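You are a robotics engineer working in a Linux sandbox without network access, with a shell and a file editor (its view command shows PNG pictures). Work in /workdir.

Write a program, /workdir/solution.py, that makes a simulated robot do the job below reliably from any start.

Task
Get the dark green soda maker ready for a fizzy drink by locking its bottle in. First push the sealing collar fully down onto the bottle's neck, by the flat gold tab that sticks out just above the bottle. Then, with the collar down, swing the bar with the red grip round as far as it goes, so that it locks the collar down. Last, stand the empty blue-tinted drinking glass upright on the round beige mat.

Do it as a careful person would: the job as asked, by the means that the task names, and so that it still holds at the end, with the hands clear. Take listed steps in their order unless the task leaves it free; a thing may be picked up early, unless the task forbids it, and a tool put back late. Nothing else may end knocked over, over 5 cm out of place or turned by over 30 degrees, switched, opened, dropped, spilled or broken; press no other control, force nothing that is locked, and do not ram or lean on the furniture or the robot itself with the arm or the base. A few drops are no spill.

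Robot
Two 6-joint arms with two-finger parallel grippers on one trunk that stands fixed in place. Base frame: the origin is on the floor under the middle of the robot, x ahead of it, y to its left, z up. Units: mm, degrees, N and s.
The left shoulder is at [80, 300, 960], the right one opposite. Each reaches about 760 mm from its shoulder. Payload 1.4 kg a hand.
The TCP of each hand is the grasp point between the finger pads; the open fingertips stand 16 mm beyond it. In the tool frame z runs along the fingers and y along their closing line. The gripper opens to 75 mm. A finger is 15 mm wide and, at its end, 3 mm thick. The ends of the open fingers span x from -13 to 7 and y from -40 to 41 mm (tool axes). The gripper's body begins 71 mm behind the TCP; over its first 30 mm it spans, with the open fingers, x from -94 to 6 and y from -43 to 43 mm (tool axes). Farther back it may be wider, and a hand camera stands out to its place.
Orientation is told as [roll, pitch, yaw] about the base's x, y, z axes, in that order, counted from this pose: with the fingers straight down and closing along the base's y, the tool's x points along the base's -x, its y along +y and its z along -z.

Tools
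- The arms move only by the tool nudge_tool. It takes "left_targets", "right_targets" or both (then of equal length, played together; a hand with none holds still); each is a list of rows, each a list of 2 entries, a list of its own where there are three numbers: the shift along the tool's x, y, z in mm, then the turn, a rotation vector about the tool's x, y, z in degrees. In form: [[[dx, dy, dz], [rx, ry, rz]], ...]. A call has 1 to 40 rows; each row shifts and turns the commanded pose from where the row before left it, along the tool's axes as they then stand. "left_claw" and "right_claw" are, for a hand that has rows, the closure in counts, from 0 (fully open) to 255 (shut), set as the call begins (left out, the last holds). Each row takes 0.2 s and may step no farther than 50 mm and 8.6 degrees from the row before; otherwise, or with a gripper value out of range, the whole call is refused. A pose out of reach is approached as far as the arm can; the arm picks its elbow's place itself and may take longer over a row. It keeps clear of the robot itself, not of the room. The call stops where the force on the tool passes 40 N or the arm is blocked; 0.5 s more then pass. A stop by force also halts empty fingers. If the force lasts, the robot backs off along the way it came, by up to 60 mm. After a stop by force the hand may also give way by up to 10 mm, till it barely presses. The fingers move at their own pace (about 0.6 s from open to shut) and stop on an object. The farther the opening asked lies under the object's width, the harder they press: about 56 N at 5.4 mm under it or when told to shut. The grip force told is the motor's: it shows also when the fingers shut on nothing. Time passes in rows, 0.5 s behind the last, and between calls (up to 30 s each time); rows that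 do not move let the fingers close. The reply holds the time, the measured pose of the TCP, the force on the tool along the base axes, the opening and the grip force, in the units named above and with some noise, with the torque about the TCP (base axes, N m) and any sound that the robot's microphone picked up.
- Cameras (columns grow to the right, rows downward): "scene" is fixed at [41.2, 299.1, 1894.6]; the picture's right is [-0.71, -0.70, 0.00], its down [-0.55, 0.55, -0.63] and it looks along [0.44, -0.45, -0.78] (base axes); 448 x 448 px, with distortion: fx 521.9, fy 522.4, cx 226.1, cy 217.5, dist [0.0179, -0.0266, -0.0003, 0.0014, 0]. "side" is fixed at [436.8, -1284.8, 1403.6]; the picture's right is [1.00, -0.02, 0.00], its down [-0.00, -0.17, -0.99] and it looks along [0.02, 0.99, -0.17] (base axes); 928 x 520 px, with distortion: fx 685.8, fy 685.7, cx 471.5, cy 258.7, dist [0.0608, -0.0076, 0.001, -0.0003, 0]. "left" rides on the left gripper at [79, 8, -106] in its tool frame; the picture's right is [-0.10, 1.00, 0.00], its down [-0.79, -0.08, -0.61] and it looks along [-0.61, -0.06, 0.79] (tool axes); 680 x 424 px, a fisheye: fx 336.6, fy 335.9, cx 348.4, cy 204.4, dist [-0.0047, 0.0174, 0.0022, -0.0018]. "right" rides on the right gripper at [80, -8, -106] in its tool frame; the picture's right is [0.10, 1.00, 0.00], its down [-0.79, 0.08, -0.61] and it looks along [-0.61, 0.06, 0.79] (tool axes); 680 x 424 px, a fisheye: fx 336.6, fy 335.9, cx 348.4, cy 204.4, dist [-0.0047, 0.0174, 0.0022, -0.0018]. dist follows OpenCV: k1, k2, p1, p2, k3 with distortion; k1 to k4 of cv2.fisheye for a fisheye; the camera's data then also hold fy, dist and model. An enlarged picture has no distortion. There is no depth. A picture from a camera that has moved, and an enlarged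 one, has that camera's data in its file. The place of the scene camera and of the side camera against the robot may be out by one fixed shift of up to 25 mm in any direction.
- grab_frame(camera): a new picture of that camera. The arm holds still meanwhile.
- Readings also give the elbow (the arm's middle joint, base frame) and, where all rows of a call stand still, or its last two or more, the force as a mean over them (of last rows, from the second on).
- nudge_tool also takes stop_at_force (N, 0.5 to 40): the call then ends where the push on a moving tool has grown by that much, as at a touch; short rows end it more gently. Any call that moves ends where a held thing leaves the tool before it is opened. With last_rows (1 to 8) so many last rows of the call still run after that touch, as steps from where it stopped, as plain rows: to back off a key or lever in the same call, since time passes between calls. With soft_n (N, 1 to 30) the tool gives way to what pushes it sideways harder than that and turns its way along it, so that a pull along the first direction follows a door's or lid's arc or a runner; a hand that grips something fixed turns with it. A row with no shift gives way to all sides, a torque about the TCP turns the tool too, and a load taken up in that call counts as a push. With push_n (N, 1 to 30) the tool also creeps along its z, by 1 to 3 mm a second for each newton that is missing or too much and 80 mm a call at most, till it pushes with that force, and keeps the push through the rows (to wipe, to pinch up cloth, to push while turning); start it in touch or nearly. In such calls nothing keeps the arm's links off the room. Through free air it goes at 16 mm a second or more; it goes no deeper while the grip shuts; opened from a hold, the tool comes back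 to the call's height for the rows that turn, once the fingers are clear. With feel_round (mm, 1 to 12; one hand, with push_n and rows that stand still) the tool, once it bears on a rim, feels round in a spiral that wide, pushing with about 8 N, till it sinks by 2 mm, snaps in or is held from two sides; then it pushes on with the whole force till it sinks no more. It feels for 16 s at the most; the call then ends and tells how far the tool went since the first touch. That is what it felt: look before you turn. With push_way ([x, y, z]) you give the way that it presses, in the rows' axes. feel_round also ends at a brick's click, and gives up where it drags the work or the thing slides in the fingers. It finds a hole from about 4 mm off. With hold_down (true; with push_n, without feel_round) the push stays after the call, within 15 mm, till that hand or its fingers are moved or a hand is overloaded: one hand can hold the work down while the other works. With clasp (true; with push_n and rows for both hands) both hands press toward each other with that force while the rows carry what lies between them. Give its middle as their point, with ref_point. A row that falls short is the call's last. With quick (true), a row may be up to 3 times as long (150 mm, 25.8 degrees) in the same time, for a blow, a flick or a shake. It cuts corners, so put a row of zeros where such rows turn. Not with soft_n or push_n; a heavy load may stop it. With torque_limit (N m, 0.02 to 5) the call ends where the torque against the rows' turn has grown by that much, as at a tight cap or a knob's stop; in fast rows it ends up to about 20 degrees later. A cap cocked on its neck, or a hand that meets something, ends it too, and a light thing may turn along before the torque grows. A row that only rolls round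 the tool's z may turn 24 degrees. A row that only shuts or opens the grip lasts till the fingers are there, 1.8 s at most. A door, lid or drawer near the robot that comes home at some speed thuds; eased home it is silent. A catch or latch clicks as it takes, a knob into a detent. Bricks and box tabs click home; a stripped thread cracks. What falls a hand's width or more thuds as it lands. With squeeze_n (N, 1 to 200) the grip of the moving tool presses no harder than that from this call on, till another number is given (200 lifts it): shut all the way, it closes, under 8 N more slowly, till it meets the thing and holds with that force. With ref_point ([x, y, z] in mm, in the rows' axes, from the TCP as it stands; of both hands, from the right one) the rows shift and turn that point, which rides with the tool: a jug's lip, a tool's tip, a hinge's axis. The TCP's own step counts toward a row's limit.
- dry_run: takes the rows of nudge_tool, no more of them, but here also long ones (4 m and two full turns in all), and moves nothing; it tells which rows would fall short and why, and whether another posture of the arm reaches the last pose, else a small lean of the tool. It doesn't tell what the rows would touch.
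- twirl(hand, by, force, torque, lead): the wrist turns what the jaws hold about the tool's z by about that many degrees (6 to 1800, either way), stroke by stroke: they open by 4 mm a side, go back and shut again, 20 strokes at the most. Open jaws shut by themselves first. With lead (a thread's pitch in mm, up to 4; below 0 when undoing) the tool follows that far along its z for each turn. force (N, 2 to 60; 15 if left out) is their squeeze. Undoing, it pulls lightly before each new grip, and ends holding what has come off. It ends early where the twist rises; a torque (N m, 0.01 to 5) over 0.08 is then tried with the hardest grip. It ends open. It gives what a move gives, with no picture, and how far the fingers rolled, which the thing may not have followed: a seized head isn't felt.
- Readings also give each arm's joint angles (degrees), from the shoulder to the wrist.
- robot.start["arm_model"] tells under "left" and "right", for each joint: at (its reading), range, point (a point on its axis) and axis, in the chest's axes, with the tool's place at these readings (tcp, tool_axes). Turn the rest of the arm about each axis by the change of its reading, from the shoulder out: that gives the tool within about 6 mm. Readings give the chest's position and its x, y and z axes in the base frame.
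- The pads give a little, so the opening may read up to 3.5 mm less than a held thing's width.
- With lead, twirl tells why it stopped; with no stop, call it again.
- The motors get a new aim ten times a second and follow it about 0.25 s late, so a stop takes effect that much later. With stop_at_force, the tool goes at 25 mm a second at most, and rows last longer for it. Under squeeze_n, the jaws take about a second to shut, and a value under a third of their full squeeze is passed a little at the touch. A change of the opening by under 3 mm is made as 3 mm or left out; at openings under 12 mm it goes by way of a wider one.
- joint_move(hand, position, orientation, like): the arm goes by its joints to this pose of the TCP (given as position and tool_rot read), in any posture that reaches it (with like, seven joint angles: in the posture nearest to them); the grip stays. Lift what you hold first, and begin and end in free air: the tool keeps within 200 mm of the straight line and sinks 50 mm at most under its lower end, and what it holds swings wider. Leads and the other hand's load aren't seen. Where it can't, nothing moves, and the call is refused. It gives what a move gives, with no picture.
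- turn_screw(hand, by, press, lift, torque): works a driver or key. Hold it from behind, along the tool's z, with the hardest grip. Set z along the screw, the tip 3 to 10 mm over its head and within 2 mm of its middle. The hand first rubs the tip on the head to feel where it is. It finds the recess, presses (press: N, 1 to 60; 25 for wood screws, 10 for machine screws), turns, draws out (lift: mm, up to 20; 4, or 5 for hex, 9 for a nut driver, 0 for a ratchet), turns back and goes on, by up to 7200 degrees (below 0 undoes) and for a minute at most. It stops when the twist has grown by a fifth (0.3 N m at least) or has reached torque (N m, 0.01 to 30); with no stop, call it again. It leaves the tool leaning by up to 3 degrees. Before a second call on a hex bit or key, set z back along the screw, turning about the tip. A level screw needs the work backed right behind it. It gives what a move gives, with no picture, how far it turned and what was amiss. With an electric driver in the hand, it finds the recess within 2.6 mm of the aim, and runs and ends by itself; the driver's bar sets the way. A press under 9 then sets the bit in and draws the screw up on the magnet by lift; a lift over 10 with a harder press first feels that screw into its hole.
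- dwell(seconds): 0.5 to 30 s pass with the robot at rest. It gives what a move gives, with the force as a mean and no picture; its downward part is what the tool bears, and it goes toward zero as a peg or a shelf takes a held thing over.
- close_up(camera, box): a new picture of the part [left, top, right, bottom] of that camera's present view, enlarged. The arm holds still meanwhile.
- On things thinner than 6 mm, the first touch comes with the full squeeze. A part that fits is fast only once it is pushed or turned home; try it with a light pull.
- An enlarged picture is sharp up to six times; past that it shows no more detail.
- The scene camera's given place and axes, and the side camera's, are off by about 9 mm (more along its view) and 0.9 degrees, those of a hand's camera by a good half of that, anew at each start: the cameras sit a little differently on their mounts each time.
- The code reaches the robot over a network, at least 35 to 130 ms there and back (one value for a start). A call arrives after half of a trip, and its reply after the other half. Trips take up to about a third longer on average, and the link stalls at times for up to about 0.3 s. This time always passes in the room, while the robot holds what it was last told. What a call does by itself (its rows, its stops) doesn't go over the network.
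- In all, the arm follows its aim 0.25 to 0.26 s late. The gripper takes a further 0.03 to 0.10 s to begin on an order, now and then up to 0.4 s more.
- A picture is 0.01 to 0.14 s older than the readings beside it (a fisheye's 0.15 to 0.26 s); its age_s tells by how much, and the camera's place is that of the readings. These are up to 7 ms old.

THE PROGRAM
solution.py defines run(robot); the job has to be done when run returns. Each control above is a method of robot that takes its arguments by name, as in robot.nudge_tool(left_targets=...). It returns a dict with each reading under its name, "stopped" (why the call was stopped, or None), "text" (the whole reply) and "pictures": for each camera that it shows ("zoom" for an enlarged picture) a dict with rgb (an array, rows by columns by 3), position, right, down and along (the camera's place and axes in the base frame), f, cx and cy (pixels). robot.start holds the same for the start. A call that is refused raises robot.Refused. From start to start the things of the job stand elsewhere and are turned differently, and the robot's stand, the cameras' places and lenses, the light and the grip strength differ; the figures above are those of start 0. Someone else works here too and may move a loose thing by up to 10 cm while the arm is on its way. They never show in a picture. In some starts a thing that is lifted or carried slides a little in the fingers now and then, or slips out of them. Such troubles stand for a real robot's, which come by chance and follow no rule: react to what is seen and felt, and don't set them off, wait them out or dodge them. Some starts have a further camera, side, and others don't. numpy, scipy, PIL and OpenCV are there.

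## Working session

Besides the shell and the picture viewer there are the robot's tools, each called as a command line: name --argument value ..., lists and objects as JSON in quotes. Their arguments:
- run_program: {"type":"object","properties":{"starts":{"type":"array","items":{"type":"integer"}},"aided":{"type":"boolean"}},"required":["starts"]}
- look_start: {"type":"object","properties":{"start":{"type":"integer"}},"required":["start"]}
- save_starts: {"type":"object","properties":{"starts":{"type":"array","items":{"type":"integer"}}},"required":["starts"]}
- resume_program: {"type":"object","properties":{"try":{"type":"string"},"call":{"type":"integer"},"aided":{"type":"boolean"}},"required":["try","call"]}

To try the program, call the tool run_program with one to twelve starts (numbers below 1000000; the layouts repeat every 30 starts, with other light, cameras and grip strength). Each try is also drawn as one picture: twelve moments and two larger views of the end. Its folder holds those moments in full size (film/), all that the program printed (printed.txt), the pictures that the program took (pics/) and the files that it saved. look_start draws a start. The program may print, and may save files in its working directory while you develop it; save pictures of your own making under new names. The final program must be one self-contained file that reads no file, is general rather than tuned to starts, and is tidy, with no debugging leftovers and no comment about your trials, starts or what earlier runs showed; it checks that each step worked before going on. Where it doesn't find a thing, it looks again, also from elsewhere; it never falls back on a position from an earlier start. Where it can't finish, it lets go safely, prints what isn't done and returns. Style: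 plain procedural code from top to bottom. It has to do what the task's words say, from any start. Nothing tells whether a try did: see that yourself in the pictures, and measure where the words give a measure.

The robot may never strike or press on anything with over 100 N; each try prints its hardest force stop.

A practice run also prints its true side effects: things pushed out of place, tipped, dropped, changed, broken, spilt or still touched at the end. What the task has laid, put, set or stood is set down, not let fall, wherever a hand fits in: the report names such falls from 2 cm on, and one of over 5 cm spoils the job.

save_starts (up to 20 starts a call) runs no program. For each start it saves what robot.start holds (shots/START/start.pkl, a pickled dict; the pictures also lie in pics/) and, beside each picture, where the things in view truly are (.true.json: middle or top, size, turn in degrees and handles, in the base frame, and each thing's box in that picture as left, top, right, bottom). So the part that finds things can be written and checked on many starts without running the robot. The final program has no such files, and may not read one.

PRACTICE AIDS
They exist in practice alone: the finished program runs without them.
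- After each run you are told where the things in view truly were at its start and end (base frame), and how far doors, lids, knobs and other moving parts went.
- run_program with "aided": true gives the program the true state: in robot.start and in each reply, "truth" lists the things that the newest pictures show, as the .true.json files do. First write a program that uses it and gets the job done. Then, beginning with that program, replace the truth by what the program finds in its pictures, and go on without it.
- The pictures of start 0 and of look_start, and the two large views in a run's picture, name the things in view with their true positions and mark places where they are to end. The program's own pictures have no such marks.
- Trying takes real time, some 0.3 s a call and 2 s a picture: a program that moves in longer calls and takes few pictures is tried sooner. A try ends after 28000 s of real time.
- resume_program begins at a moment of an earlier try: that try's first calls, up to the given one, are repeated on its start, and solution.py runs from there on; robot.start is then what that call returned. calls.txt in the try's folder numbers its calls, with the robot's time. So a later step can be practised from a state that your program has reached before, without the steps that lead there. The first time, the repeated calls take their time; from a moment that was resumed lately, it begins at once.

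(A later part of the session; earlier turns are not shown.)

```bash
cd /workdir && ls runs | tail -20 && wc -l src/*.py && cat src/a_head.py src/b_geom.py src/c_vision.py
```

```text
012_start8
013_start0
013_start25
013_start3
014_start1
014_start2
014_start25
014_start4
015_start1
015_start2
015_start25
016_start11
016_start2
016_start25
016_start7
017_start13
017_start2
017_start25
017_start6
017_start9
   53 src/a_head.py
  108 src/b_geom.py
  278 src/c_vision.py
  147 src/d_move.py
  136 src/e_look.py
  162 src/f_maker.py
  275 src/g_glass.py
   42 src/h_run.py
   42 src/z_debug.py
 1243 total
"""Lock the bottle into the soda maker, then stand the drinking glass on the mat.

The fixed cameras tell roughly where things stand. The hand cameras, checked against their own
fingertips, guide the last centimetres. Lengths are in mm, angles in degrees, forces in N.
"""
import cv2
import numpy as np
from scipy.spatial.transform import Rotation

X, Y, UP = np.eye(3)
ZERO = np.zeros(3)
WORKTOP = 935.0

# The arms. Joints: base, shoulder, elbow, wrist pitch, wrist yaw, wrist roll.
SIDE = {"left": 1.0, "right": -1.0}
UPPER_ARM, FOREARM, FOREARM_BEND, WRIST_LINK = 264.0, 252.2, 13.76, 74.0
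WRIST_TO_TCP = np.array([44.0, 0.0, 166.3])
JOINT_LOW = np.array([-140.0, -88.0, 14.0, -88.0, -88.0, -118.0])
JOINT_HIGH = np.array([140.0, 118.0, 175.0, 88.0, 88.0, 118.0])
JOINT_STIFFNESS = np.array([80.0, 80.0, 80.0, 10.0, 10.0, 10.0])  # N m per radian
FINGERS_DOWN = np.diag([-1.0, 1.0, -1.0])
FINGERTIP = np.array([6.0, 0.0, 15.0])
# A finger's contour as its camera sees it (tool axes, y counted from the pad).
FINGER_CONTOUR = np.array([[-39.5, 0, -32], [-17.5, 0, 1], [-4.7, 0, 15.5], [6.3, 0, 15.5],
                           [6.3, 2.9, 15.5], [7.1, 7.1, -12.3], [7.1, 17.2, -36.3], [7.1, 26.4, -59.3]])
# Balls (x, y, z, radius) that fill a finger and the rest of the hand; the last is the camera.
FINGER_BALLS = np.array([[0, 1, 9, 7], [-4, 3, -8, 9], [-4, 7, -30, 12], [-24, 5, -28, 12],
                         [-6, 13, -54, 15], [-42, 12, -54, 15], [-76, 12, -58, 15]], float)
HAND_BALLS = np.array([[-18, 24, -84, 25], [-18, -24, -84, 25], [-70, 24, -84, 25], [-70, -24, -84, 25],
                       [-44, 0, -120, 34], [-44, 0, -166, 38], [-100, 0, -166, 40], [20, 0, -108, 10],
                       [50, 0, -108, 10], [81, 0, -108, 16]], float)

# The soda maker, from the foot of its bottle's axis, x to its back: lower corner, upper corner, rounding.
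MAKER_PARTS = {"head": ([-40, -44.5, 263], [140, 44.5, 315], [18, 18, 18]),
               "tab": ([-84, -18, 250.3], [-15, 18, 257.7], [2.5, 2.5, 2.5]),
               "grip": ([-7, -7, 263], [7, 7, 287], [7, 7, 1]),
               "button": ([-10, -20, 315], [30, 20, 322], [2, 2, 2]),
               "foot": ([-60, -62, 0], [145, 62, 18], [6, 6, 6]),
               "column": ([70, -48, 18], [135, 48, 263], [3, 3, 3]),
               "bottle": ([-40, -40, 18], [40, 40, 175], [40, 40, 10]),
               "neck": ([-25, -25, 175], [25, 25, 260], [25, 25, 2])}
BAR_PIVOT = np.array([38.0, -22.0, 0.0])
BAR_LENGTH, BAR_REST, BAR_SWING, BITE_HEIGHT = 100.0, 220.0, 40.0, 250.0
COLLAR_TRAVEL = 8.0
TAB_SPOT = np.array([-61.0, 0.0, 258.0])
GLASS_RADIUS, GLASS_FOOT_RADIUS, GLASS_HEIGHT, GLASS_WEIGHT = 35.8, 30.0, 105.0, 2.3
MAT_RADIUS, MAT_HEIGHT = 75.0, 5.0
LIFT, WELL_CENTRED = 28.0, 20.0

# What is estimated of a thing: its foot, the camera's own tilt, and the maker's three angles and slides.
FOOT, TILT, YAW, COLLAR, BAR = slice(0, 3), slice(3, 6), 6, 7, 8


# ---------------------------------------------------------------- geometry

def unit(v):
    v = np.asarray(v, float)
    return v / (np.linalg.norm(v, axis=-1, keepdims=True) + 1e-12)


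def length(v):
    return np.linalg.norm(v, axis=-1)


def turn(axis, degrees=1.0):
    return Rotation.from_rotvec(np.asarray(axis, float) * np.radians(degrees)).as_matrix()


def turn_vector(matrix):
    return np.degrees(Rotation.from_matrix(matrix).as_rotvec())


def heading(degrees):
    a = np.radians(degrees)
    return np.stack([np.cos(a), np.sin(a), 0 * a], -1)


def bearing(v):
    return np.degrees(np.arctan2(v[1], v[0]))


def ramp(value, low, high):
    return np.clip((value - low) / (high - low), 0, 1)


def tool_axes(yaw, dip):
    """Fingers pointing along yaw and dip degrees below level, closing level, camera underneath."""
    return turn(UP, yaw) @ turn(Y, dip - 90) @ FINGERS_DOWN


def arm_base(hand):
    return np.array([60.0, 300.0 * SIDE[hand], 960.0])


def forward(hand, q):
    """The TCP, the tool's axes and the places of shoulder, elbow, wrist and knuckle."""
    out = heading(q[0])
    leans = np.radians([90, q[1], q[1] + q[2] - FOREARM_BEND, q[1] + q[2] + q[3]])
    links = np.outer(np.sin(leans), out) + np.outer(np.cos(leans), UP)
    joints = arm_base(hand) + np.cumsum(links * [[20], [UPPER_ARM], [FOREARM], [WRIST_LINK]], 0)
    axes = tool_axes(q[0], q[1] + q[2] + q[3] - 90) @ turn(X, -q[4]) @ turn(UP, q[5])
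    return joints[3] + axes @ WRIST_TO_TCP, axes, joints


def inverse(hand, tcp, axes):
    """Joint angles for a pose, elbow up. Beyond reach the elbow comes out straight."""
    knuckle = tcp - axes @ WRIST_TO_TCP - arm_base(hand)
    base = bearing(knuckle)
    out, fingers = heading(base), axes[:, 2]
    yaw = np.degrees(np.arcsin(np.clip(fingers @ heading(base + 90), -1, 1)))
    lean = np.arctan2(fingers @ out, fingers[2]) % (2 * np.pi)
    r = knuckle @ out - 20 - WRIST_LINK * np.sin(lean)
    h = knuckle[2] - WRIST_LINK * np.cos(lean)
    bend = np.arccos(np.clip((r * r + h * h - UPPER_ARM ** 2 - FOREARM ** 2) / (2 * UPPER_ARM * FOREARM), -1, 1))
    shoulder = np.degrees(np.arctan2(r, h) - np.arctan2(FOREARM * np.sin(bend), UPPER_ARM + FOREARM * np.cos(bend)))
    elbow = np.degrees(bend) + FOREARM_BEND
    roll = bearing((tool_axes(base, np.degrees(lean) - 90) @ turn(X, -yaw)).T @ axes[:, 0])
    return np.array([base, shoulder, elbow, np.degrees(lean) - shoulder - elbow, yaw, roll])


def joint_margin(q):
    return min((q - JOINT_LOW).min(), (JOINT_HIGH - q).min())


def wind_up(hand, q, force):
    """How far the soft joints have to be commanded past q for the TCP to exert this force."""
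    tcp = forward(hand, q)[0]
    work = np.array([(forward(hand, q + step)[0] - tcp) @ force / 1000 for step in 0.01 * np.eye(6)])
    return np.degrees(work / np.radians(0.01) / JOINT_STIFFNESS)


def arm_balls(hand, q, width):
    """Centres and radii of balls that fill the hand and the arm."""
    tcp, axes, joints = forward(hand, q)
    finger = FINGER_BALLS + [0, width / 2, 0, 0]
    balls = np.vstack([finger, finger * [1, -1, 1, 1], HAND_BALLS])
    links = np.vstack([np.linspace(joints[0], joints[1], 7), np.linspace(joints[1], joints[2], 7)])
    return np.vstack([tcp + balls[:, :3] @ axes.T, links]), np.r_[balls[:, 3], np.full(14, 48.0)]


def maker_parts(state):
    """The maker's rounded boxes in its own frame, with collar and bar as the state has them."""
    shifts = {"tab": -state[COLLAR] * UP, "grip": BAR_PIVOT + BAR_LENGTH * heading(BAR_REST - state[BAR])}
    return {name: (low + shifts.get(name, ZERO), high + shifts.get(name, ZERO), np.array(rounding, float))
            for name, (low, high, rounding) in MAKER_PARTS.items()}


def on_maker(state, points):
    return state[FOOT] + np.asarray(points, float) @ turn(UP, state[YAW]).T


def maker_distance(state, points):
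    """How far points lie outside the soda maker."""
    local = (points - state[FOOT]) @ turn(UP, state[YAW])
    gaps = []
    for low, high, rounding in maker_parts(state).values():
        beyond = np.maximum(np.maximum(low + rounding - local, local - high + rounding), 1e-6)
        gaps.append(length(beyond) * (1 - 1 / length(beyond / rounding)))
    return np.min(gaps, 0)


# ---------------------------------------------------------------- pictures

def project(view, points):
    c = (points - view["position"]) @ np.array([view["right"], view["down"], view["along"]]).T
    x, y, z = np.moveaxis(c.astype(np.float32), -1, 0)
    k = [float(value) for value in view.get("dist", np.zeros(5))]
    if view.get("model") == "fisheye":
        r = np.hypot(x, y) + 1e-6
        angle = np.arctan2(r, z)
        a2 = np.minimum(angle * angle, 2)
        scale = angle * (1 + a2 * (k[0] + a2 * (k[1] + a2 * (k[2] + a2 * k[3])))) / r
        x, y = x * scale, y * scale
    else:
        x, y = x / np.maximum(z, 1), y / np.maximum(z, 1)
        r2 = np.minimum(x * x + y * y, 1)
        scale = 1 + r2 * (k[0] + r2 * (k[1] + r2 * k[4]))
        x, y = x * scale, y * scale
    return np.stack([view["cx"] + view["f"] * x, view["cy"] + view.get("fy", view["f"]) * y], -1)


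def sample(view, layer, points):
    """A layer's values where a two-dimensional array of points is seen; NaN where it is hidden."""
    pixels = np.clip(project(view, points), -9, 9999).astype(np.float32)
    return cv2.remap(view[layer], pixels, None, cv2.INTER_LINEAR, borderValue=(np.nan,) * 3)


def make_view(picture, pivot, hidden=None):
    """A picture with one layer for each colour that is looked for. Tilt errors turn it about pivot."""
    view = dict(picture, pivot=pivot)
    view["smooth"] = cv2.GaussianBlur(picture["rgb"].astype(np.float32), (0, 0), 0.7)
    red, green, blue = np.moveaxis(cv2.GaussianBlur(view["smooth"], (0, 0), 0.6) + 4, -1, 0)
    warm, yellow = np.log(red / green), np.log(green / blue)
    woody = (yellow > 0.2) & (warm > 0.08) & (green > 25)
    golden = (np.minimum(red, green) - blue) / np.sqrt(green + 20) / 2
    layers = {"green": ramp(yellow - warm, 0.1, 0.4) * ramp(warm, 0.2, 0.05) * ramp(yellow, 0.0, 0.15),
              "red": ramp(warm - 0.5 * yellow, 0.45, 0.8) * ramp(red, 20, 36),
              "gold": np.maximum(golden, -0.2) * ramp(warm - yellow, 0.12, -0.02),
              "beige": np.where(woody, -warm / 0.11, np.nan),
              "tinted": ramp(warm, 0.35, -0.25),
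              "pale": np.log(view["smooth"][..., 2] + 25) / 0.6,
              "dark": -np.log(view["smooth"][..., 0] + 40) / 0.4}
    for name, layer in layers.items():
        view[name] = (layer if hidden is None else np.where(hidden, np.nan, layer)).astype(np.float32)
    return view


def tilted(view, tilt):
    rotation = turn(tilt)
    axes = {name: rotation @ view[name] for name in ("right", "down", "along")}
    return dict(view, position=view["pivot"] + rotation @ (view["position"] - view["pivot"]), **axes)


def own_hand_mask(picture, tcp, axes, width):
    """Pixels of a hand's camera that show the hand itself."""
    finger = np.vstack([FINGER_CONTOUR, [[-85, 0, -55], [8, 0, -72], [8, 28, -72], [-85, 28, -72]]]) + width / 2 * Y
    body = np.array([[x, y, -68] for x in (-90, 11) for y in (-45, -20, 0, 20, 45)])
    mask = np.zeros(picture["rgb"].shape[:2], np.uint8)
    for cloud in (finger, finger * [1, -1, 1], body):
        pixels = project(picture, tcp + cloud @ axes.T)
        cv2.fillConvexPoly(mask, cv2.convexHull(np.round(pixels).astype(np.int32)), 1)
    return cv2.dilate(mask, np.ones((3, 3), np.uint8)) > 0


def balls_mask(picture, centres, radii):
    mask = np.zeros(picture["rgb"].shape[:2], np.uint8)
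    depths = (centres - picture["position"]) @ picture["along"]
    for (u, v), depth, radius in zip(project(picture, centres), depths, radii):
        if depth > 100:
            cv2.circle(mask, (int(u), int(v)), int(picture["f"] * radius / depth), 1, -1)
    return mask > 0


# ---------------------------------------------------------------- outlines
# An outline is a list of edges: what a thing shows to an eye, as points with outward directions.

def edge(name, layer, points, tangents, outward, eye, weight=1.0, ridge=False, blur=0.0):
    """The layer is high inside the edge, or, for a ridge, along it. Blur is the edge's half-width."""
    across = unit(np.cross(tangents, points - eye))
    across *= np.where((across * outward).sum(-1) < 0, -1, 1)[:, None]
    return {"name": name, "layer": layer, "points": points, "across": across, "weight": weight,
            "ridge": ridge, "blur": blur, "moves": np.zeros((len(points), 3, 3))}


def ring(name, layer, centre, radius, count, eye, **more):
    spokes = heading(np.arange(count) * 360 / count)
    return edge(name, layer, centre + radius * spokes, np.cross(UP, spokes), spokes, eye, **more)


def mat_outline(state, eye):
    return [ring("mat", "beige", state[FOOT] + 0.6 * MAT_HEIGHT * UP, MAT_RADIUS, 72, eye, blur=2.5)]


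def glass_outline(state, eye):
    foot = state[FOOT]
    spread = np.degrees(np.arccos(min(GLASS_RADIUS / (length((eye - foot)[:2]) + 1e-6), 1)))
    spokes = np.repeat(heading(bearing(eye - foot) + np.array([spread, -spread])), 12, 0)
    walls = GLASS_HEIGHT * UP + (GLASS_RADIUS - GLASS_FOOT_RADIUS) * spokes
    points = foot + GLASS_FOOT_RADIUS * spokes + np.tile(np.linspace(0.15, 0.92, 12), 2)[:, None] * walls
    return [ring("rim", "pale", foot + GLASS_HEIGHT * UP, GLASS_RADIUS, 48, eye, weight=2.0, ridge=True, blur=2.0),
            ring("bottom", "pale", foot + 1.5 * UP, GLASS_FOOT_RADIUS, 24, eye, weight=0.5, ridge=True, blur=2.5),
            edge("walls", "tinted", points, walls, spokes, eye, blur=3.5)]


def silhouette(cloud, eye, count):
    """Evenly spaced points on the contour of a convex cloud, and the contour's direction at each."""
    ahead = unit(cloud.mean(0) - eye)
    side = unit(np.cross(ahead, UP + 0.1 * X))
    rays = cloud - eye
    flat = np.stack([rays @ side, rays @ np.cross(ahead, side)], 1) / (rays @ ahead)[:, None]
    hull = cv2.convexHull((1000 * flat).astype(np.float32), returnPoints=False)[:, 0]
    hull = np.append(hull, hull[0])
    run_up = np.r_[0, np.cumsum(length(np.diff(flat[hull], axis=0)))]
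    at = np.interp((np.arange(count) + 0.5) / count * run_up[-1], run_up, np.arange(len(hull)))
    first, second = cloud[hull[at.astype(int)]], cloud[hull[at.astype(int) + 1]]
    return first + (at % 1)[:, None] * (second - first), second - first


def maker_outline(state, eye):
    heights = np.linspace(-0.995, 0.995, 200)
    ball = heading(137.508 * np.arange(200)) * np.sqrt(1 - heights ** 2)[:, None] + np.outer(heights, UP)
    parts, edges = maker_parts(state), []
    for name, layer, count, weight in (("head", "green", 70, 2.0), ("tab", "gold", 40, 1.0), ("grip", "red", 24, 1.0),
                                       ("button", "gold", 20, 0.5), ("foot", "green", 40, 0.7)):
        low, high, rounding = parts[name]
        cloud = on_maker(state, np.where(ball > 0, high - rounding, low + rounding) + rounding * ball)
        points, tangents = silhouette(cloud, eye, count)
        sight_lines = points[:, None] + unit(eye - points)[:, None] * np.arange(0, 200, 7.0)[:, None]
        shown = maker_distance(state, sight_lines).min(1) > -0.9
        if name == "head":  # its underside mirrors the worktop and shows no green
            shown &= (points - state[FOOT])[:, 2] > low[2] + 5
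        if shown.any():
            points = points[shown]
            part = edge(name, layer, points, tangents[shown], points - cloud.mean(0), eye, weight * shown.mean())
            part["moves"][:, 0] = np.radians(np.cross(UP, points - state[FOOT]))
            part["moves"][:, 1] = -UP * (name == "tab")
            part["moves"][:, 2] = np.radians(np.cross(points - on_maker(state, BAR_PIVOT), UP)) * (name == "grip")
            edges.append(part)
    return edges


def finger_outline(tcp, axes, width, eye):
    counts = (6, 6, 5, 3, 8, 8, 6)
    points = np.vstack([np.linspace(a, b, n + 2)[1:-1] for a, b, n in zip(FINGER_CONTOUR, FINGER_CONTOUR[1:], counts)])
    tangents = np.repeat(np.diff(FINGER_CONTOUR, axis=0), counts, 0)
    edges = []
    for side in (1, -1):
        placed = tcp + ((points + width / 2 * Y) * [1, side, 1]) @ axes.T
        along = (tangents * [1, side, 1]) @ axes.T
        edges.append(edge(side, "dark", placed, along, side * np.cross(along, placed - eye), eye))
    return edges


# ---------------------------------------------------------------- finding outlines in pictures

def contrast(view, part, points, across, gap):
    """How much the picture looks like this edge at these points, from -1 to 1."""
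    inner, outer = (sample(view, part["layer"], points + sign * gap * across) for sign in (-1, 1))
    if part["ridge"]:
        flanks = 0.7 * np.maximum(inner, outer) + 0.3 * np.minimum(inner, outer)
        return np.clip(sample(view, part["layer"], points) - flanks, 0, 1)
    return np.clip(inner - outer, -1, 1)


def scan(view, outline, state, shifts, step):
    """The best match among shifted copies of an outline, as (score, state)."""
    view = tilted(view, state[TILT])
    pixel = length(state[FOOT] - view["position"]) / view["f"]
    scores, weights = np.zeros(len(shifts)), 1e-6
    for part in outline(state, view["position"]):
        gap = part["blur"] + max(0.7 * step, 1.5 * pixel)
        for first in range(0, len(shifts), 10000):
            batch = slice(first, first + 10000)
            match = contrast(view, part, part["points"][::2] + shifts[batch, None], part["across"][::2], gap)
            scores[batch] += part["weight"] * np.nan_to_num(match).mean(1)
        weights += part["weight"]
    return scores.max() / weights, state + np.r_[shifts[scores.argmax()], np.zeros(6)]


def grid(spans, steps):
    lines = [step * np.arange(-(span // step), span // step + 1) for span, step in zip(spans, steps)]
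    return np.stack(np.meshgrid(*lines), -1).reshape(-1, 3)


def edge_offsets(view, part, reach):
    """For each point of an edge: pixels to the best match across it, its contrast, and a pixel's size."""
    pixel = np.maximum(length(part["points"] - view["position"]) / view["f"], 0.35 * part["blur"])
    across = (part["across"] * pixel[:, None])[:, None]
    offsets = np.linspace(-reach, reach, 41)
    points = part["points"][:, None] + offsets[:, None] * across
    strength = contrast(view, part, points, across, (2.5 + part["blur"] / pixel)[:, None, None])
    if part["ridge"]:
        core = 0.5 * part["blur"] * part["across"][:, None]
        sharp = np.exp(sum(sample(view, part["layer"], points + sign * core) for sign in (-1, 1)))
    else:
        sharp = length(sample(view, "smooth", points + 0.7 * across) - sample(view, "smooth", points - 0.7 * across))
        sharp = np.sqrt(sharp + 2)
    best = np.nan_to_num(strength * sharp * (1 - 0.3 * (offsets / reach) ** 2)).argmax(1)
    found = np.nan_to_num(strength[np.arange(len(best)), best])
    return offsets[best], np.where(np.isnan(strength[:, 20]), np.nan, found), pixel


def fit(view, outline, state, mean, covariance, reach=8.0):
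    """Pull an outline onto the picture's edges, weighed against what was known before."""
    known = np.linalg.inv(covariance)
    for reach in np.geomspace(max(reach, 4), 3, 7):
        seen = tilted(view, state[TILT])
        rows, offsets, strengths, shown, matched = [], [], [], {}, {}
        for part in outline(state, seen["position"]):
            offset, strength, pixel = edge_offsets(seen, part, reach)
            across = part["across"]
            swing = np.radians(np.cross(across, part["points"] - view["pivot"]))
            rows.append(np.hstack([across, swing, np.einsum("nij,nj->ni", part["moves"], across)]) / pixel[:, None])
            offsets.append(offset)
            strengths.append(strength)
            shown[part["name"]] = np.isfinite(strength).mean()
            matched[part["name"]] = ((strength > 0.3) & (np.abs(offset) < 2)).mean()
        rows, offsets, strengths = np.vstack(rows), np.concatenate(offsets), np.concatenate(strengths)
        change = np.zeros(9)
        for tolerance in (reach, reach / 2, reach / 3):
            weights = 0.25 * ramp(np.nan_to_num(strengths), 0.15, 0.5) / (1 + ((offsets - rows @ change) / tolerance) ** 2)
            information = known + rows.T @ (weights[:, None] * rows)
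            change = np.linalg.solve(information, known @ (mean - state) + rows.T @ (weights * offsets))
        state = state + change
    hits = ((strengths > 0.3) & (np.abs(offsets) < 2)).sum()
    return {"state": state, "covariance": np.linalg.inv(information), "shown": shown, "matched": matched,
            "quality": hits / max(np.isfinite(strengths).sum(), 0.5 * len(strengths))}


def spread(place, height, tilt, yaw=0.01, collar=0.01, bar=0.01):
    return np.diag(np.square([place, place, height, tilt, tilt, tilt, yaw, collar, bar]))


def on_worktop(state):
    """A state without the errors of height and tilt that belong to one camera."""
    return np.r_[state[:2], WORKTOP, ZERO, state[YAW:]]


def sweep(view, outline, step, template):
    """The likeliest places of a thing on the whole worktop, best first."""
    shifts, found = grid((60, 60, 0), (step, step, 1)), []
    height, width = view["rgb"].shape[:2]
    for centre in grid((240, 720, 0), (120, 120, 1)) + [600, 0, WORKTOP]:
        u, v = project(view, centre + 50 * UP)
        if -40 < u < width + 40 and -40 < v < height + 40:
            found.append(scan(view, outline, np.r_[centre, template[3:]], shifts, step))
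    best = []
    for score, state in sorted(found, key=lambda item: -item[0]):
        if score > 0.1 and all(length(state[FOOT] - other[FOOT]) > 30 for other in best):
            best.append(state)
    return best[:3]


THINGS = {"soda maker": (maker_outline, 8.0), "glass": (glass_outline, 3.0), "mat": (mat_outline, 5.0)}


def convincing(thing, found):
    """Whether enough of the thing's outline was matched to believe it."""
    shown, matched = found["shown"], found["matched"]
    if thing != "glass":
        return found["quality"] > (0.6 if thing == "mat" else 0.55)
    if matched["bottom"] > 0.85 and matched["walls"] > 0.4:  # a rim seen edge-on may not match
        return True
    return found["quality"] > 0.6 and matched["rim"] > max(0.4, 0.55 * shown["rim"])


def locate(view, thing, belief, span):
    """The thing within span of where it is believed to be, or None."""
    outline, step = THINGS[thing]
    mean = belief["state"]
    step = min(step, span / 3)
    facing = turn(UP, bearing(mean[FOOT] - view["position"]))
    shifts = grid((span, span, min(span, 36)), (2 * step, step, step)) @ facing.T
    start = scan(view, outline, mean, shifts, step)[1]
    reach = 1.5 * step * view["f"] / length(mean[FOOT] - view["position"])
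    found = fit(view, outline, start, mean, belief["covariance"], reach)
    return found if convincing(thing, found) else None
```

```bash
cd /workdir && cat src/d_move.py src/e_look.py src/f_maker.py
```

```text
# ---------------------------------------------------------------- moving the arms

def pose(job, hand):
    rotation = Rotation.from_euler("xyz", job["reply"][hand + "_tool_rot"], degrees=True).as_matrix()
    return np.array(job["reply"][hand + "_position"], float), rotation @ FINGERS_DOWN


def joints(job, hand):
    return inverse(hand, *pose(job, hand))


def opening(job, hand):
    return job["reply"][hand + "_grip_width"]


def heard_click(job):
    return "click" in str(job["reply"].get("heard"))


def other(hand):
    return "right" if hand == "left" else "left"


def play(job, hand, path, pace=30.0, rest=1, **options):
    """Command the arm through these joint angles, pace mm a row. False if the call was stopped."""
    arm, rows = job[hand], []
    for goal in path:
        start, goal = arm["command"], np.clip(goal, JOINT_LOW + 1, JOINT_HIGH - 1)
        (here, axes, _), (there, goal_axes, _) = forward(hand, start), forward(hand, goal)
        swing = max(length(turn_vector(axes.T @ goal_axes)), np.abs(goal - start).max())
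        count = int(max(length(there - here) / pace, swing / 5)) + 1
        for q in np.linspace(start, goal, count + 1)[1:]:
            there, next_axes, _ = forward(hand, q)
            rows.append([((there - here) @ axes).tolist(), turn_vector(axes.T @ next_axes).tolist()])
            here, axes = there, next_axes
        arm["command"] = goal
    rows += [[[0.0] * 3, [0.0] * 3]] * rest
    for first in range(0, len(rows), 40):
        job["reply"] = reply = job["robot"].nudge_tool(**{hand + "_targets": rows[first:first + 40]}, **options)
        if reply["stopped"] or "out of reach" in reply["text"]:
            arm.update(command=joints(job, hand), anchored=False)
            return False
    return True


def grip(job, hand, width, squeeze=200):
    claw = int(np.clip(round(255 * (1 - width / 75)), 0, 255))
    play(job, hand, [], rest=3 if width else 6, squeeze_n=squeeze, **{hand + "_claw": claw})


def anchor(job, hand):
    """Rows count from the commanded pose, so make that pose a known one."""
    if not job[hand]["anchored"]:
        q = np.clip(joints(job, hand), JOINT_LOW + 2, JOINT_HIGH - 2)
        tcp, axes, _ = forward(hand, q)
        angles = Rotation.from_matrix(axes @ FINGERS_DOWN).as_euler("xyz", degrees=True)
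        try:
            job["reply"] = job["robot"].joint_move(hand=hand, position=tcp.tolist(), orientation=angles.tolist())
            job[hand].update(command=q, anchored=not job["reply"]["stopped"])
        except job["robot"].Refused:
            job[hand]["command"] = joints(job, hand)


def settle(job, hand, goal, tolerance):
    """Friction leaves each joint a little short; add what is missing to the command."""
    for _ in range(3):
        miss = (forward(hand, goal)[0] - pose(job, hand)[0]) @ pose(job, hand)[1]
        if length(miss * [0.5, 1, 0.5]) < tolerance:
            break
        if not play(job, hand, [job[hand]["command"] + np.clip(goal - joints(job, hand), -1.5, 1.5)]):
            return False
    return True


def line(hand, start, tcp, axes):
    """Joint angles along the straight way of the tool from start to a pose."""
    here, here_axes, _ = forward(hand, start)
    swing = turn_vector(here_axes.T @ axes)
    shares = np.linspace(0, 1, int(max(length(tcp - here) / 20, length(swing) / 5)) + 2)[1:]
    return [inverse(hand, here + share * (tcp - here), here_axes @ turn(swing, share)) for share in shares]


def slide(job, hand, tcp, axes, pace=15.0, tolerance=None, load=0.0):
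    """Move the tool straight to a pose, bearing load newtons. False if the move was stopped."""
    path = line(hand, joints(job, hand), tcp, axes)
    commands = [q + wind_up(hand, q, load * UP) for q in path]
    return play(job, hand, commands, pace) and (tolerance is None or settle(job, hand, path[-1], tolerance))


def back_out(job, hand, distance):
    tcp, axes = pose(job, hand)
    slide(job, hand, tcp - distance * axes[:, 2], axes, pace=10)


def drawn_in(hand, azimuth):
    """The posture with the hand close to its shoulder, above everything loose."""
    return inverse(hand, arm_base(hand) + 230 * heading(azimuth) + 180 * UP, tool_axes(azimuth, 48))


def at_rest(hand):
    return drawn_in(hand, 10 * SIDE[hand])


def clearance(job, hand, q, mind_glass=True):
    """The least gap from the arm to the worktop, the soda maker, the resting other arm and the glass."""
    centres, radii = arm_balls(hand, q, 75)
    others, other_radii = arm_balls(other(hand), at_rest(other(hand)), 75)
    gaps = [centres[:, 2] - WORKTOP + np.where(centres[:, 0] < 270, 500, 0),
            (length(centres[:, None] - others) - other_radii).min(1)]
    if job["soda maker"] is not None:
        gaps.append(maker_distance(job["soda maker"], centres))
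    if mind_glass and job["glass"] is not None:
        offset = centres - job["glass"][FOOT]
        gaps.append(np.maximum(length(offset[:, :2]) - GLASS_RADIUS, offset[:, 2] - GLASS_HEIGHT))
    return (np.min(gaps, 0) - radii).min()


def reaching_axes(hand, point, dip):
    """Tool axes that point from the shoulder to a place, dipping as steeply as the arm allows up to dip."""
    choices = [tool_axes(bearing(point - arm_base(hand)), angle) for angle in np.arange(dip, -1, -2.0)]
    return max(choices, key=lambda axes: min(joint_margin(inverse(hand, point, axes)), 18))


def travel(job, hand, goal):
    """Bring the empty hand to a posture through free air, drawing it in on the way where that is needed."""
    anchor(job, hand)
    start = joints(job, hand)
    gap_at_start = clearance(job, hand, start) - 3
    wanted = min(35, gap_at_start, clearance(job, hand, goal) - 3)
    first, last = drawn_in(hand, start[0]), drawn_in(hand, goal[0])
    best = None
    for route in ([goal], [first, goal], [last, goal], [first, last, goal]):
        gap = min(clearance(job, hand, q) for a, b in zip([start] + route, route) for q in np.linspace(a, b, 14))
        if best is None or gap > best[0]:
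            best = (gap, route)
        if gap >= wanted:
            break
    if best[0] < min(gap_at_start, 3):
        raise RuntimeError(f"the {hand} arm has no free way")
    if not play(job, hand, best[1]):
        raise RuntimeError(f"the {hand} arm was stopped on its way")


def draw_in(job, hand):
    travel(job, hand, at_rest(hand))


# ---------------------------------------------------------------- looking

def calibrate_mount(job, hand, picture):
    """Tell from the open fingers in the picture how the hand's camera truly sits."""
    tcp, axes = pose(job, hand)
    view = make_view(picture, picture["position"])

    def outline(state, eye):
        return finger_outline(state[FOOT], axes, opening(job, hand), eye)

    mean = np.r_[tcp, np.zeros(6)]
    start = scan(view, outline, mean, grid((15, 15, 15), (1.5, 1.5, 1.5)), 1.5)[1]
    found = fit(view, outline, start, mean, spread(5, 5, 0.3), 5)
    if found["quality"] > max(job[hand]["mount quality"], 0.45):
        job[hand].update({"mount quality": found["quality"], "mount shift": (tcp - found["state"][FOOT]) @ axes,
                          "mount tilt": found["state"][TILT] @ axes})


def hand_view(job, hand):
    picture = job["robot"].grab_frame(camera=hand)["pictures"][hand]
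    if job[hand]["mount quality"] < 0.7 and opening(job, hand) > 74:
        calibrate_mount(job, hand, picture)
    tcp, axes = pose(job, hand)
    position = picture["position"] + axes @ job[hand]["mount shift"]
    picture = tilted(dict(picture, position=position, pivot=position), axes @ job[hand]["mount tilt"])
    return make_view(picture, tcp, own_hand_mask(picture, tcp, axes, opening(job, hand)))


def fixed_view(job, camera, around=None, radius=0.0):
    """A picture of a fixed camera, or an enlarged part round a point, with the arms masked out."""
    if around is None:
        picture = job["robot"].grab_frame(camera=camera)["pictures"][camera]
    else:
        whole = job["robot"].start["pictures"][camera]
        point, size = around - job["camera shift"].get(camera, ZERO), np.array(whole["rgb"].shape[1::-1])
        half = min(radius * whole["f"] / length(point - whole["position"]), size.min() / 2)
        middle = np.clip(project(whole, point), half, size - half)
        box = [int(value) for value in np.r_[middle - half, middle + half]]
        picture = job["robot"].close_up(camera=camera, box=box)["pictures"]["zoom"]
    picture = dict(picture, position=picture["position"] + job["camera shift"].get(camera, ZERO))
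    arms = [balls_mask(picture, *arm_balls(hand, joints(job, hand), opening(job, hand))) for hand in SIDE]
    return make_view(picture, picture["position"], np.any(arms, 0))


def first_belief(job, hand, state, doubt, **more):
    """What a hand's camera may expect of a thing that it has not looked at yet."""
    state = state.copy()
    state[TILT] = pose(job, hand)[1] @ job[hand]["tilt"]
    return {"state": state, "covariance": spread(doubt, 7, 3, **more)}


def sight(view, thing, belief, spans):
    """Look for a thing in a hand's picture, in ever wider spans round the believed place."""
    for span in spans:
        drift = spread(2.5 if span == spans[0] else span / 2, 2.5, 0.8)
        found = locate(view, thing, dict(belief, covariance=belief["covariance"] + drift), span)
        if found:
            return found
    return None


def note(job, hand, thing, found):
    """Keep where a hand's camera saw a thing, and how far the hand leans from its readings."""
    job[thing] = on_worktop(found["state"])
    job[hand]["tilt"] = found["state"][TILT] @ pose(job, hand)[1]


def search_view(view, thing, template, tilt_doubt):
    """The thing anywhere on the worktop in one picture, or None."""
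    outline, step = THINGS[thing]
    doubt = spread(20, 3 + 2 * tilt_doubt, tilt_doubt, yaw=15)
    fits = [fit(view, outline, state, state, doubt, 5) for state in sweep(view, outline, step, template)]
    fits = [found for found in fits if convincing(thing, found)]
    return on_worktop(max(fits, key=lambda found: found["quality"])["state"]) if fits else None


def search_fixed(job, thing):
    """Look for a thing with the fixed cameras: first where it last stood, then everywhere."""
    for camera in job["camera shift"]:
        outline, step = THINGS[thing]
        places = [] if job[thing] is None else [job[thing]]
        for attempt in range(2):
            for state in places:
                view = fixed_view(job, camera, state[FOOT] + 40 * UP, 150)
                found = locate(view, thing, {"state": state, "covariance": spread(40, 2, 0.05)}, 25)
                if found:
                    return on_worktop(found["state"])
            places = sweep(fixed_view(job, camera), outline, step, np.zeros(9))[:2] if attempt == 0 else []
    return None


def search_by_hand(job, thing, hands):
    """Look over the worktop with the hands' cameras, from several postures."""
    for inward in (15, -10, 40):
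        for hand in hands:
            travel(job, hand, drawn_in(hand, -inward * SIDE[hand]) + [0, 0, -8, 18, 0, 0])
            view = hand_view(job, hand)
            axes = pose(job, hand)[1]
            for pitch in (0, 2, -2, 4, -4):
                template = np.r_[ZERO, axes @ (job[hand]["tilt"] + pitch * Y), ZERO]
                state = search_view(view, thing, template, 2.0)
                if state is not None:
                    return state
            draw_in(job, hand)
    return None


def find(job, thing, hands):
    state = search_fixed(job, thing)
    if state is None:
        state = search_by_hand(job, thing, hands)
    if state is None:
        raise RuntimeError(f"the {thing} was not found")
    job[thing] = state


def find_maker(job):
    """Find the soda maker with each fixed camera, and note by how much that camera is off."""
    template = np.zeros(9) if job["soda maker"] is None else job["soda maker"]
    for camera in ("scene", "side"):
        if camera in job["robot"].start["pictures"]:
            view = fixed_view(job, camera)
            for yaw in (0, 20, -20, 40, -40):
                state = search_view(view, "soda maker", template + yaw * np.eye(9)[YAW], 0.1)
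                if state is not None:
                    if job["soda maker"] is None:
                        job["soda maker"] = state
                    miss = job["soda maker"][FOOT] - state[FOOT]
                    job["camera shift"][camera] = job["camera shift"].get(camera, ZERO) + miss
                    break
    if job["soda maker"] is None:
        job["soda maker"] = search_by_hand(job, "soda maker", SIDE)
    if job["soda maker"] is None:
        raise RuntimeError("the soda maker was not found")


# ---------------------------------------------------------------- the soda maker

def maker_pose(state, point, yaw):
    """A level tool pose given in the maker's frame, as the arm has to be told it."""
    return on_maker(state, point), turn(-state[TILT]) @ tool_axes(state[YAW] + yaw, 0)


def bite_pose(state, angle, depth=8.0):
    """The fingers along the bar: their pads on the red grip, their tips on the bar behind it."""
    point = BAR_PIVOT + (BAR_LENGTH - depth) * heading(BAR_REST - angle) + BITE_HEIGHT * UP
    return maker_pose(state, point, BAR_REST - 180 - angle)


def hand_for_maker(state):
    return max(SIDE, key=lambda hand: min(joint_margin(inverse(hand, *bite_pose(state, a))) for a in (0, 35)))


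def sight_maker(job, hand, belief, spans, turned=0.3):
    """Measure the maker with its collar and bar, wherever in their travel those two stand."""
    view, fits = hand_view(job, hand), []
    loose = belief["covariance"] + spread(2 * turned, 0, 0, turned, 3, 8)
    for collar in (0, COLLAR_TRAVEL):
        state = np.r_[belief["state"][:COLLAR], collar, belief["state"][BAR]]
        found = sight(view, "soda maker", {"state": state, "covariance": loose}, spans)
        if found:
            states = [np.r_[found["state"][:BAR], angle] for angle in np.linspace(0, BAR_SWING, 17)]
            state = max(states, key=lambda state: scan(view, maker_outline, state, ZERO[None], 3)[0])
            fits.append(fit(view, maker_outline, state, state, found["covariance"] + spread(1, 1, 0.3, 0.3, 3, 8), 6))
    return max(fits, key=lambda found: found["quality"], default=None)


def view_maker(job, hand, belief=None):
    """Stand the open hand before the maker and measure it; from other places too if that fails."""
    places = [(55, 0, 30), (110, 0, 25), (150, -30, 0), (150, 30, 40), (220, 0, 0)]
    for back, aside, up in places[belief is None:]:
        state = job["soda maker"] if belief is None else belief["state"]
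        spot = on_maker(state, TAB_SPOT + aside * Y)
        tcp = spot - back * heading(bearing(spot - arm_base(hand))) + up * UP
        posture = inverse(hand, tcp, reaching_axes(hand, tcp, 16 if back < 100 else 26))
        if clearance(job, hand, posture) < 8:
            continue
        travel(job, hand, posture)
        if opening(job, hand) < 70:
            grip(job, hand, 75)
        if belief is None:
            found = sight_maker(job, hand, first_belief(job, hand, state, 25, yaw=1.0), (56, 120))
        else:
            found = sight_maker(job, hand, belief, (12, 56, 120))
        if found:
            note(job, hand, "soda maker", found)
            job["measured by"] = hand
            return found
    raise RuntimeError("the soda maker could not be made out from close by")


def press_tab(job, hand, state):
    """Set the shut fingertips on the tab and press harder and harder till the collar clicks home."""
    spot = on_maker(state, TAB_SPOT - state[COLLAR] * UP)
    axes = reaching_axes(hand, spot + 30 * UP, 16)
    touch = spot - axes @ FINGERTIP
    grip(job, hand, 0)
    slide(job, hand, touch + 14 * UP, axes, tolerance=2.5)
    slide(job, hand, touch - 3 * UP, axes, pace=6)
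    q = inverse(hand, touch - 6 * UP, axes)
    clicked = False
    for force in np.arange(6, 31, 2.0):
        if not play(job, hand, [q + wind_up(hand, q, -force * UP)]) or length(pose(job, hand)[0] - touch) > 45:
            break
        clicked = heard_click(job)
        if clicked:
            break
    play(job, hand, [q], pace=35)
    slide(job, hand, touch + 20 * UP, axes)
    return clicked


def push_collar_down(job, hand, found):
    for _ in range(3):
        clicked = press_tab(job, hand, found["state"])
        found = view_maker(job, hand, found)
        if found["state"][COLLAR] > (0.4 if clicked else 0.8) * COLLAR_TRAVEL:
            return found
    raise RuntimeError("the collar does not stay down")


def line_up(job, hand, found, tcp, axes):
    """Stand the open fingers a little short of a pose on the maker, and measure it anew from there."""
    travel(job, hand, inverse(hand, tcp - 58 * axes[:, 2], axes))
    if opening(job, hand) < 70:
        grip(job, hand, 75)
    return sight_maker(job, hand, found, (12, 56), turned=3) or view_maker(job, hand, found)


def twist_bar(job, hand, found, depth, weight):
    """Bite the bar and turn it most of the way with the wrist, bearing down on it meanwhile.

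    A plain push on the grip would slide the free-standing maker round instead.
    """
    found = line_up(job, hand, found, *bite_pose(found["state"], found["state"][BAR]))
    state = found["state"]
    tcp, axes = bite_pose(state, state[BAR], depth)
    grip(job, hand, 32)
    slide(job, hand, tcp - 35 * axes[:, 2], axes, tolerance=1.5)
    slide(job, hand, tcp, axes, pace=8, tolerance=1.0)
    grip(job, hand, 0)
    if 7 < opening(job, hand) < 18:
        for angle in np.arange(state[BAR], BAR_SWING + 2, 5.4):
            q = inverse(hand, *bite_pose(state, angle, depth))
            if not play(job, hand, [q + wind_up(hand, q, -weight * UP)], pace=20):
                break
            arm = (on_maker(state, BAR_PIVOT) - pose(job, hand)[0]) @ turn(UP, state[YAW])
            reached = BAR_REST - 180 - bearing(arm)
            found = dict(found, state=np.r_[found["state"][:BAR], reached])
            seen = reached < 29 and sight_maker(job, hand, found, (12,), turned=4)
            if seen:
                found = dict(seen, state=np.r_[seen["state"][:BAR], reached + seen["state"][YAW] - state[YAW]])
            if not seen or abs(seen["state"][YAW] - state[YAW]) > 4:
                break
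        play(job, hand, [joints(job, hand)])
    grip(job, hand, 24)
    back_out(job, hand, 60)
    return found


def clamp_pose(state, aside):
    """The fingers either side of the tab and the bar's end."""
    return maker_pose(state, [-66, aside, BITE_HEIGHT], 0)


def squeeze_bar_home(job, hand, state):
    """Shut the fingers on the bar's end and the tab's far edge. True if that brought the bar to its stop."""
    parts = maker_parts(state)
    tcp, axes = clamp_pose(state, (parts["grip"][0][1] + parts["tab"][1][1]) / 2)
    slide(job, hand, tcp - 42 * axes[:, 2], axes, tolerance=1.5)
    slide(job, hand, tcp, axes, pace=8, tolerance=1.5)
    play(job, hand, [inverse(hand, *clamp_pose(state, -3))], pace=4, rest=5, squeeze_n=25, **{hand + "_claw": 255})
    clicked = heard_click(job)
    grip(job, hand, 0, squeeze=30)
    home = clicked or heard_click(job) or 42 < opening(job, hand) < 47
    grip(job, hand, 75)
    back_out(job, hand, 60)
    return home


def lock_bar(job, hand, found):
    first_yaw = found["state"][YAW]
    for depth, weight in ((8, 7), (5, 12), (3, 16), (6, 16), (3, 16), (6, 16)):
        home = False
        if found["state"][BAR] > 26.5:
            home = squeeze_bar_home(job, hand, found["state"])
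        elif abs(found["state"][YAW] - first_yaw) < 15:
            found = twist_bar(job, hand, found, depth, weight)
        else:
            break
        found = line_up(job, hand, found, *clamp_pose(found["state"], -14))
        note(job, hand, "soda maker", found)
        if home and found["state"][BAR] > BAR_SWING - 3:
            draw_in(job, hand)
            return
    raise RuntimeError("the bar does not go round to its stop")
```

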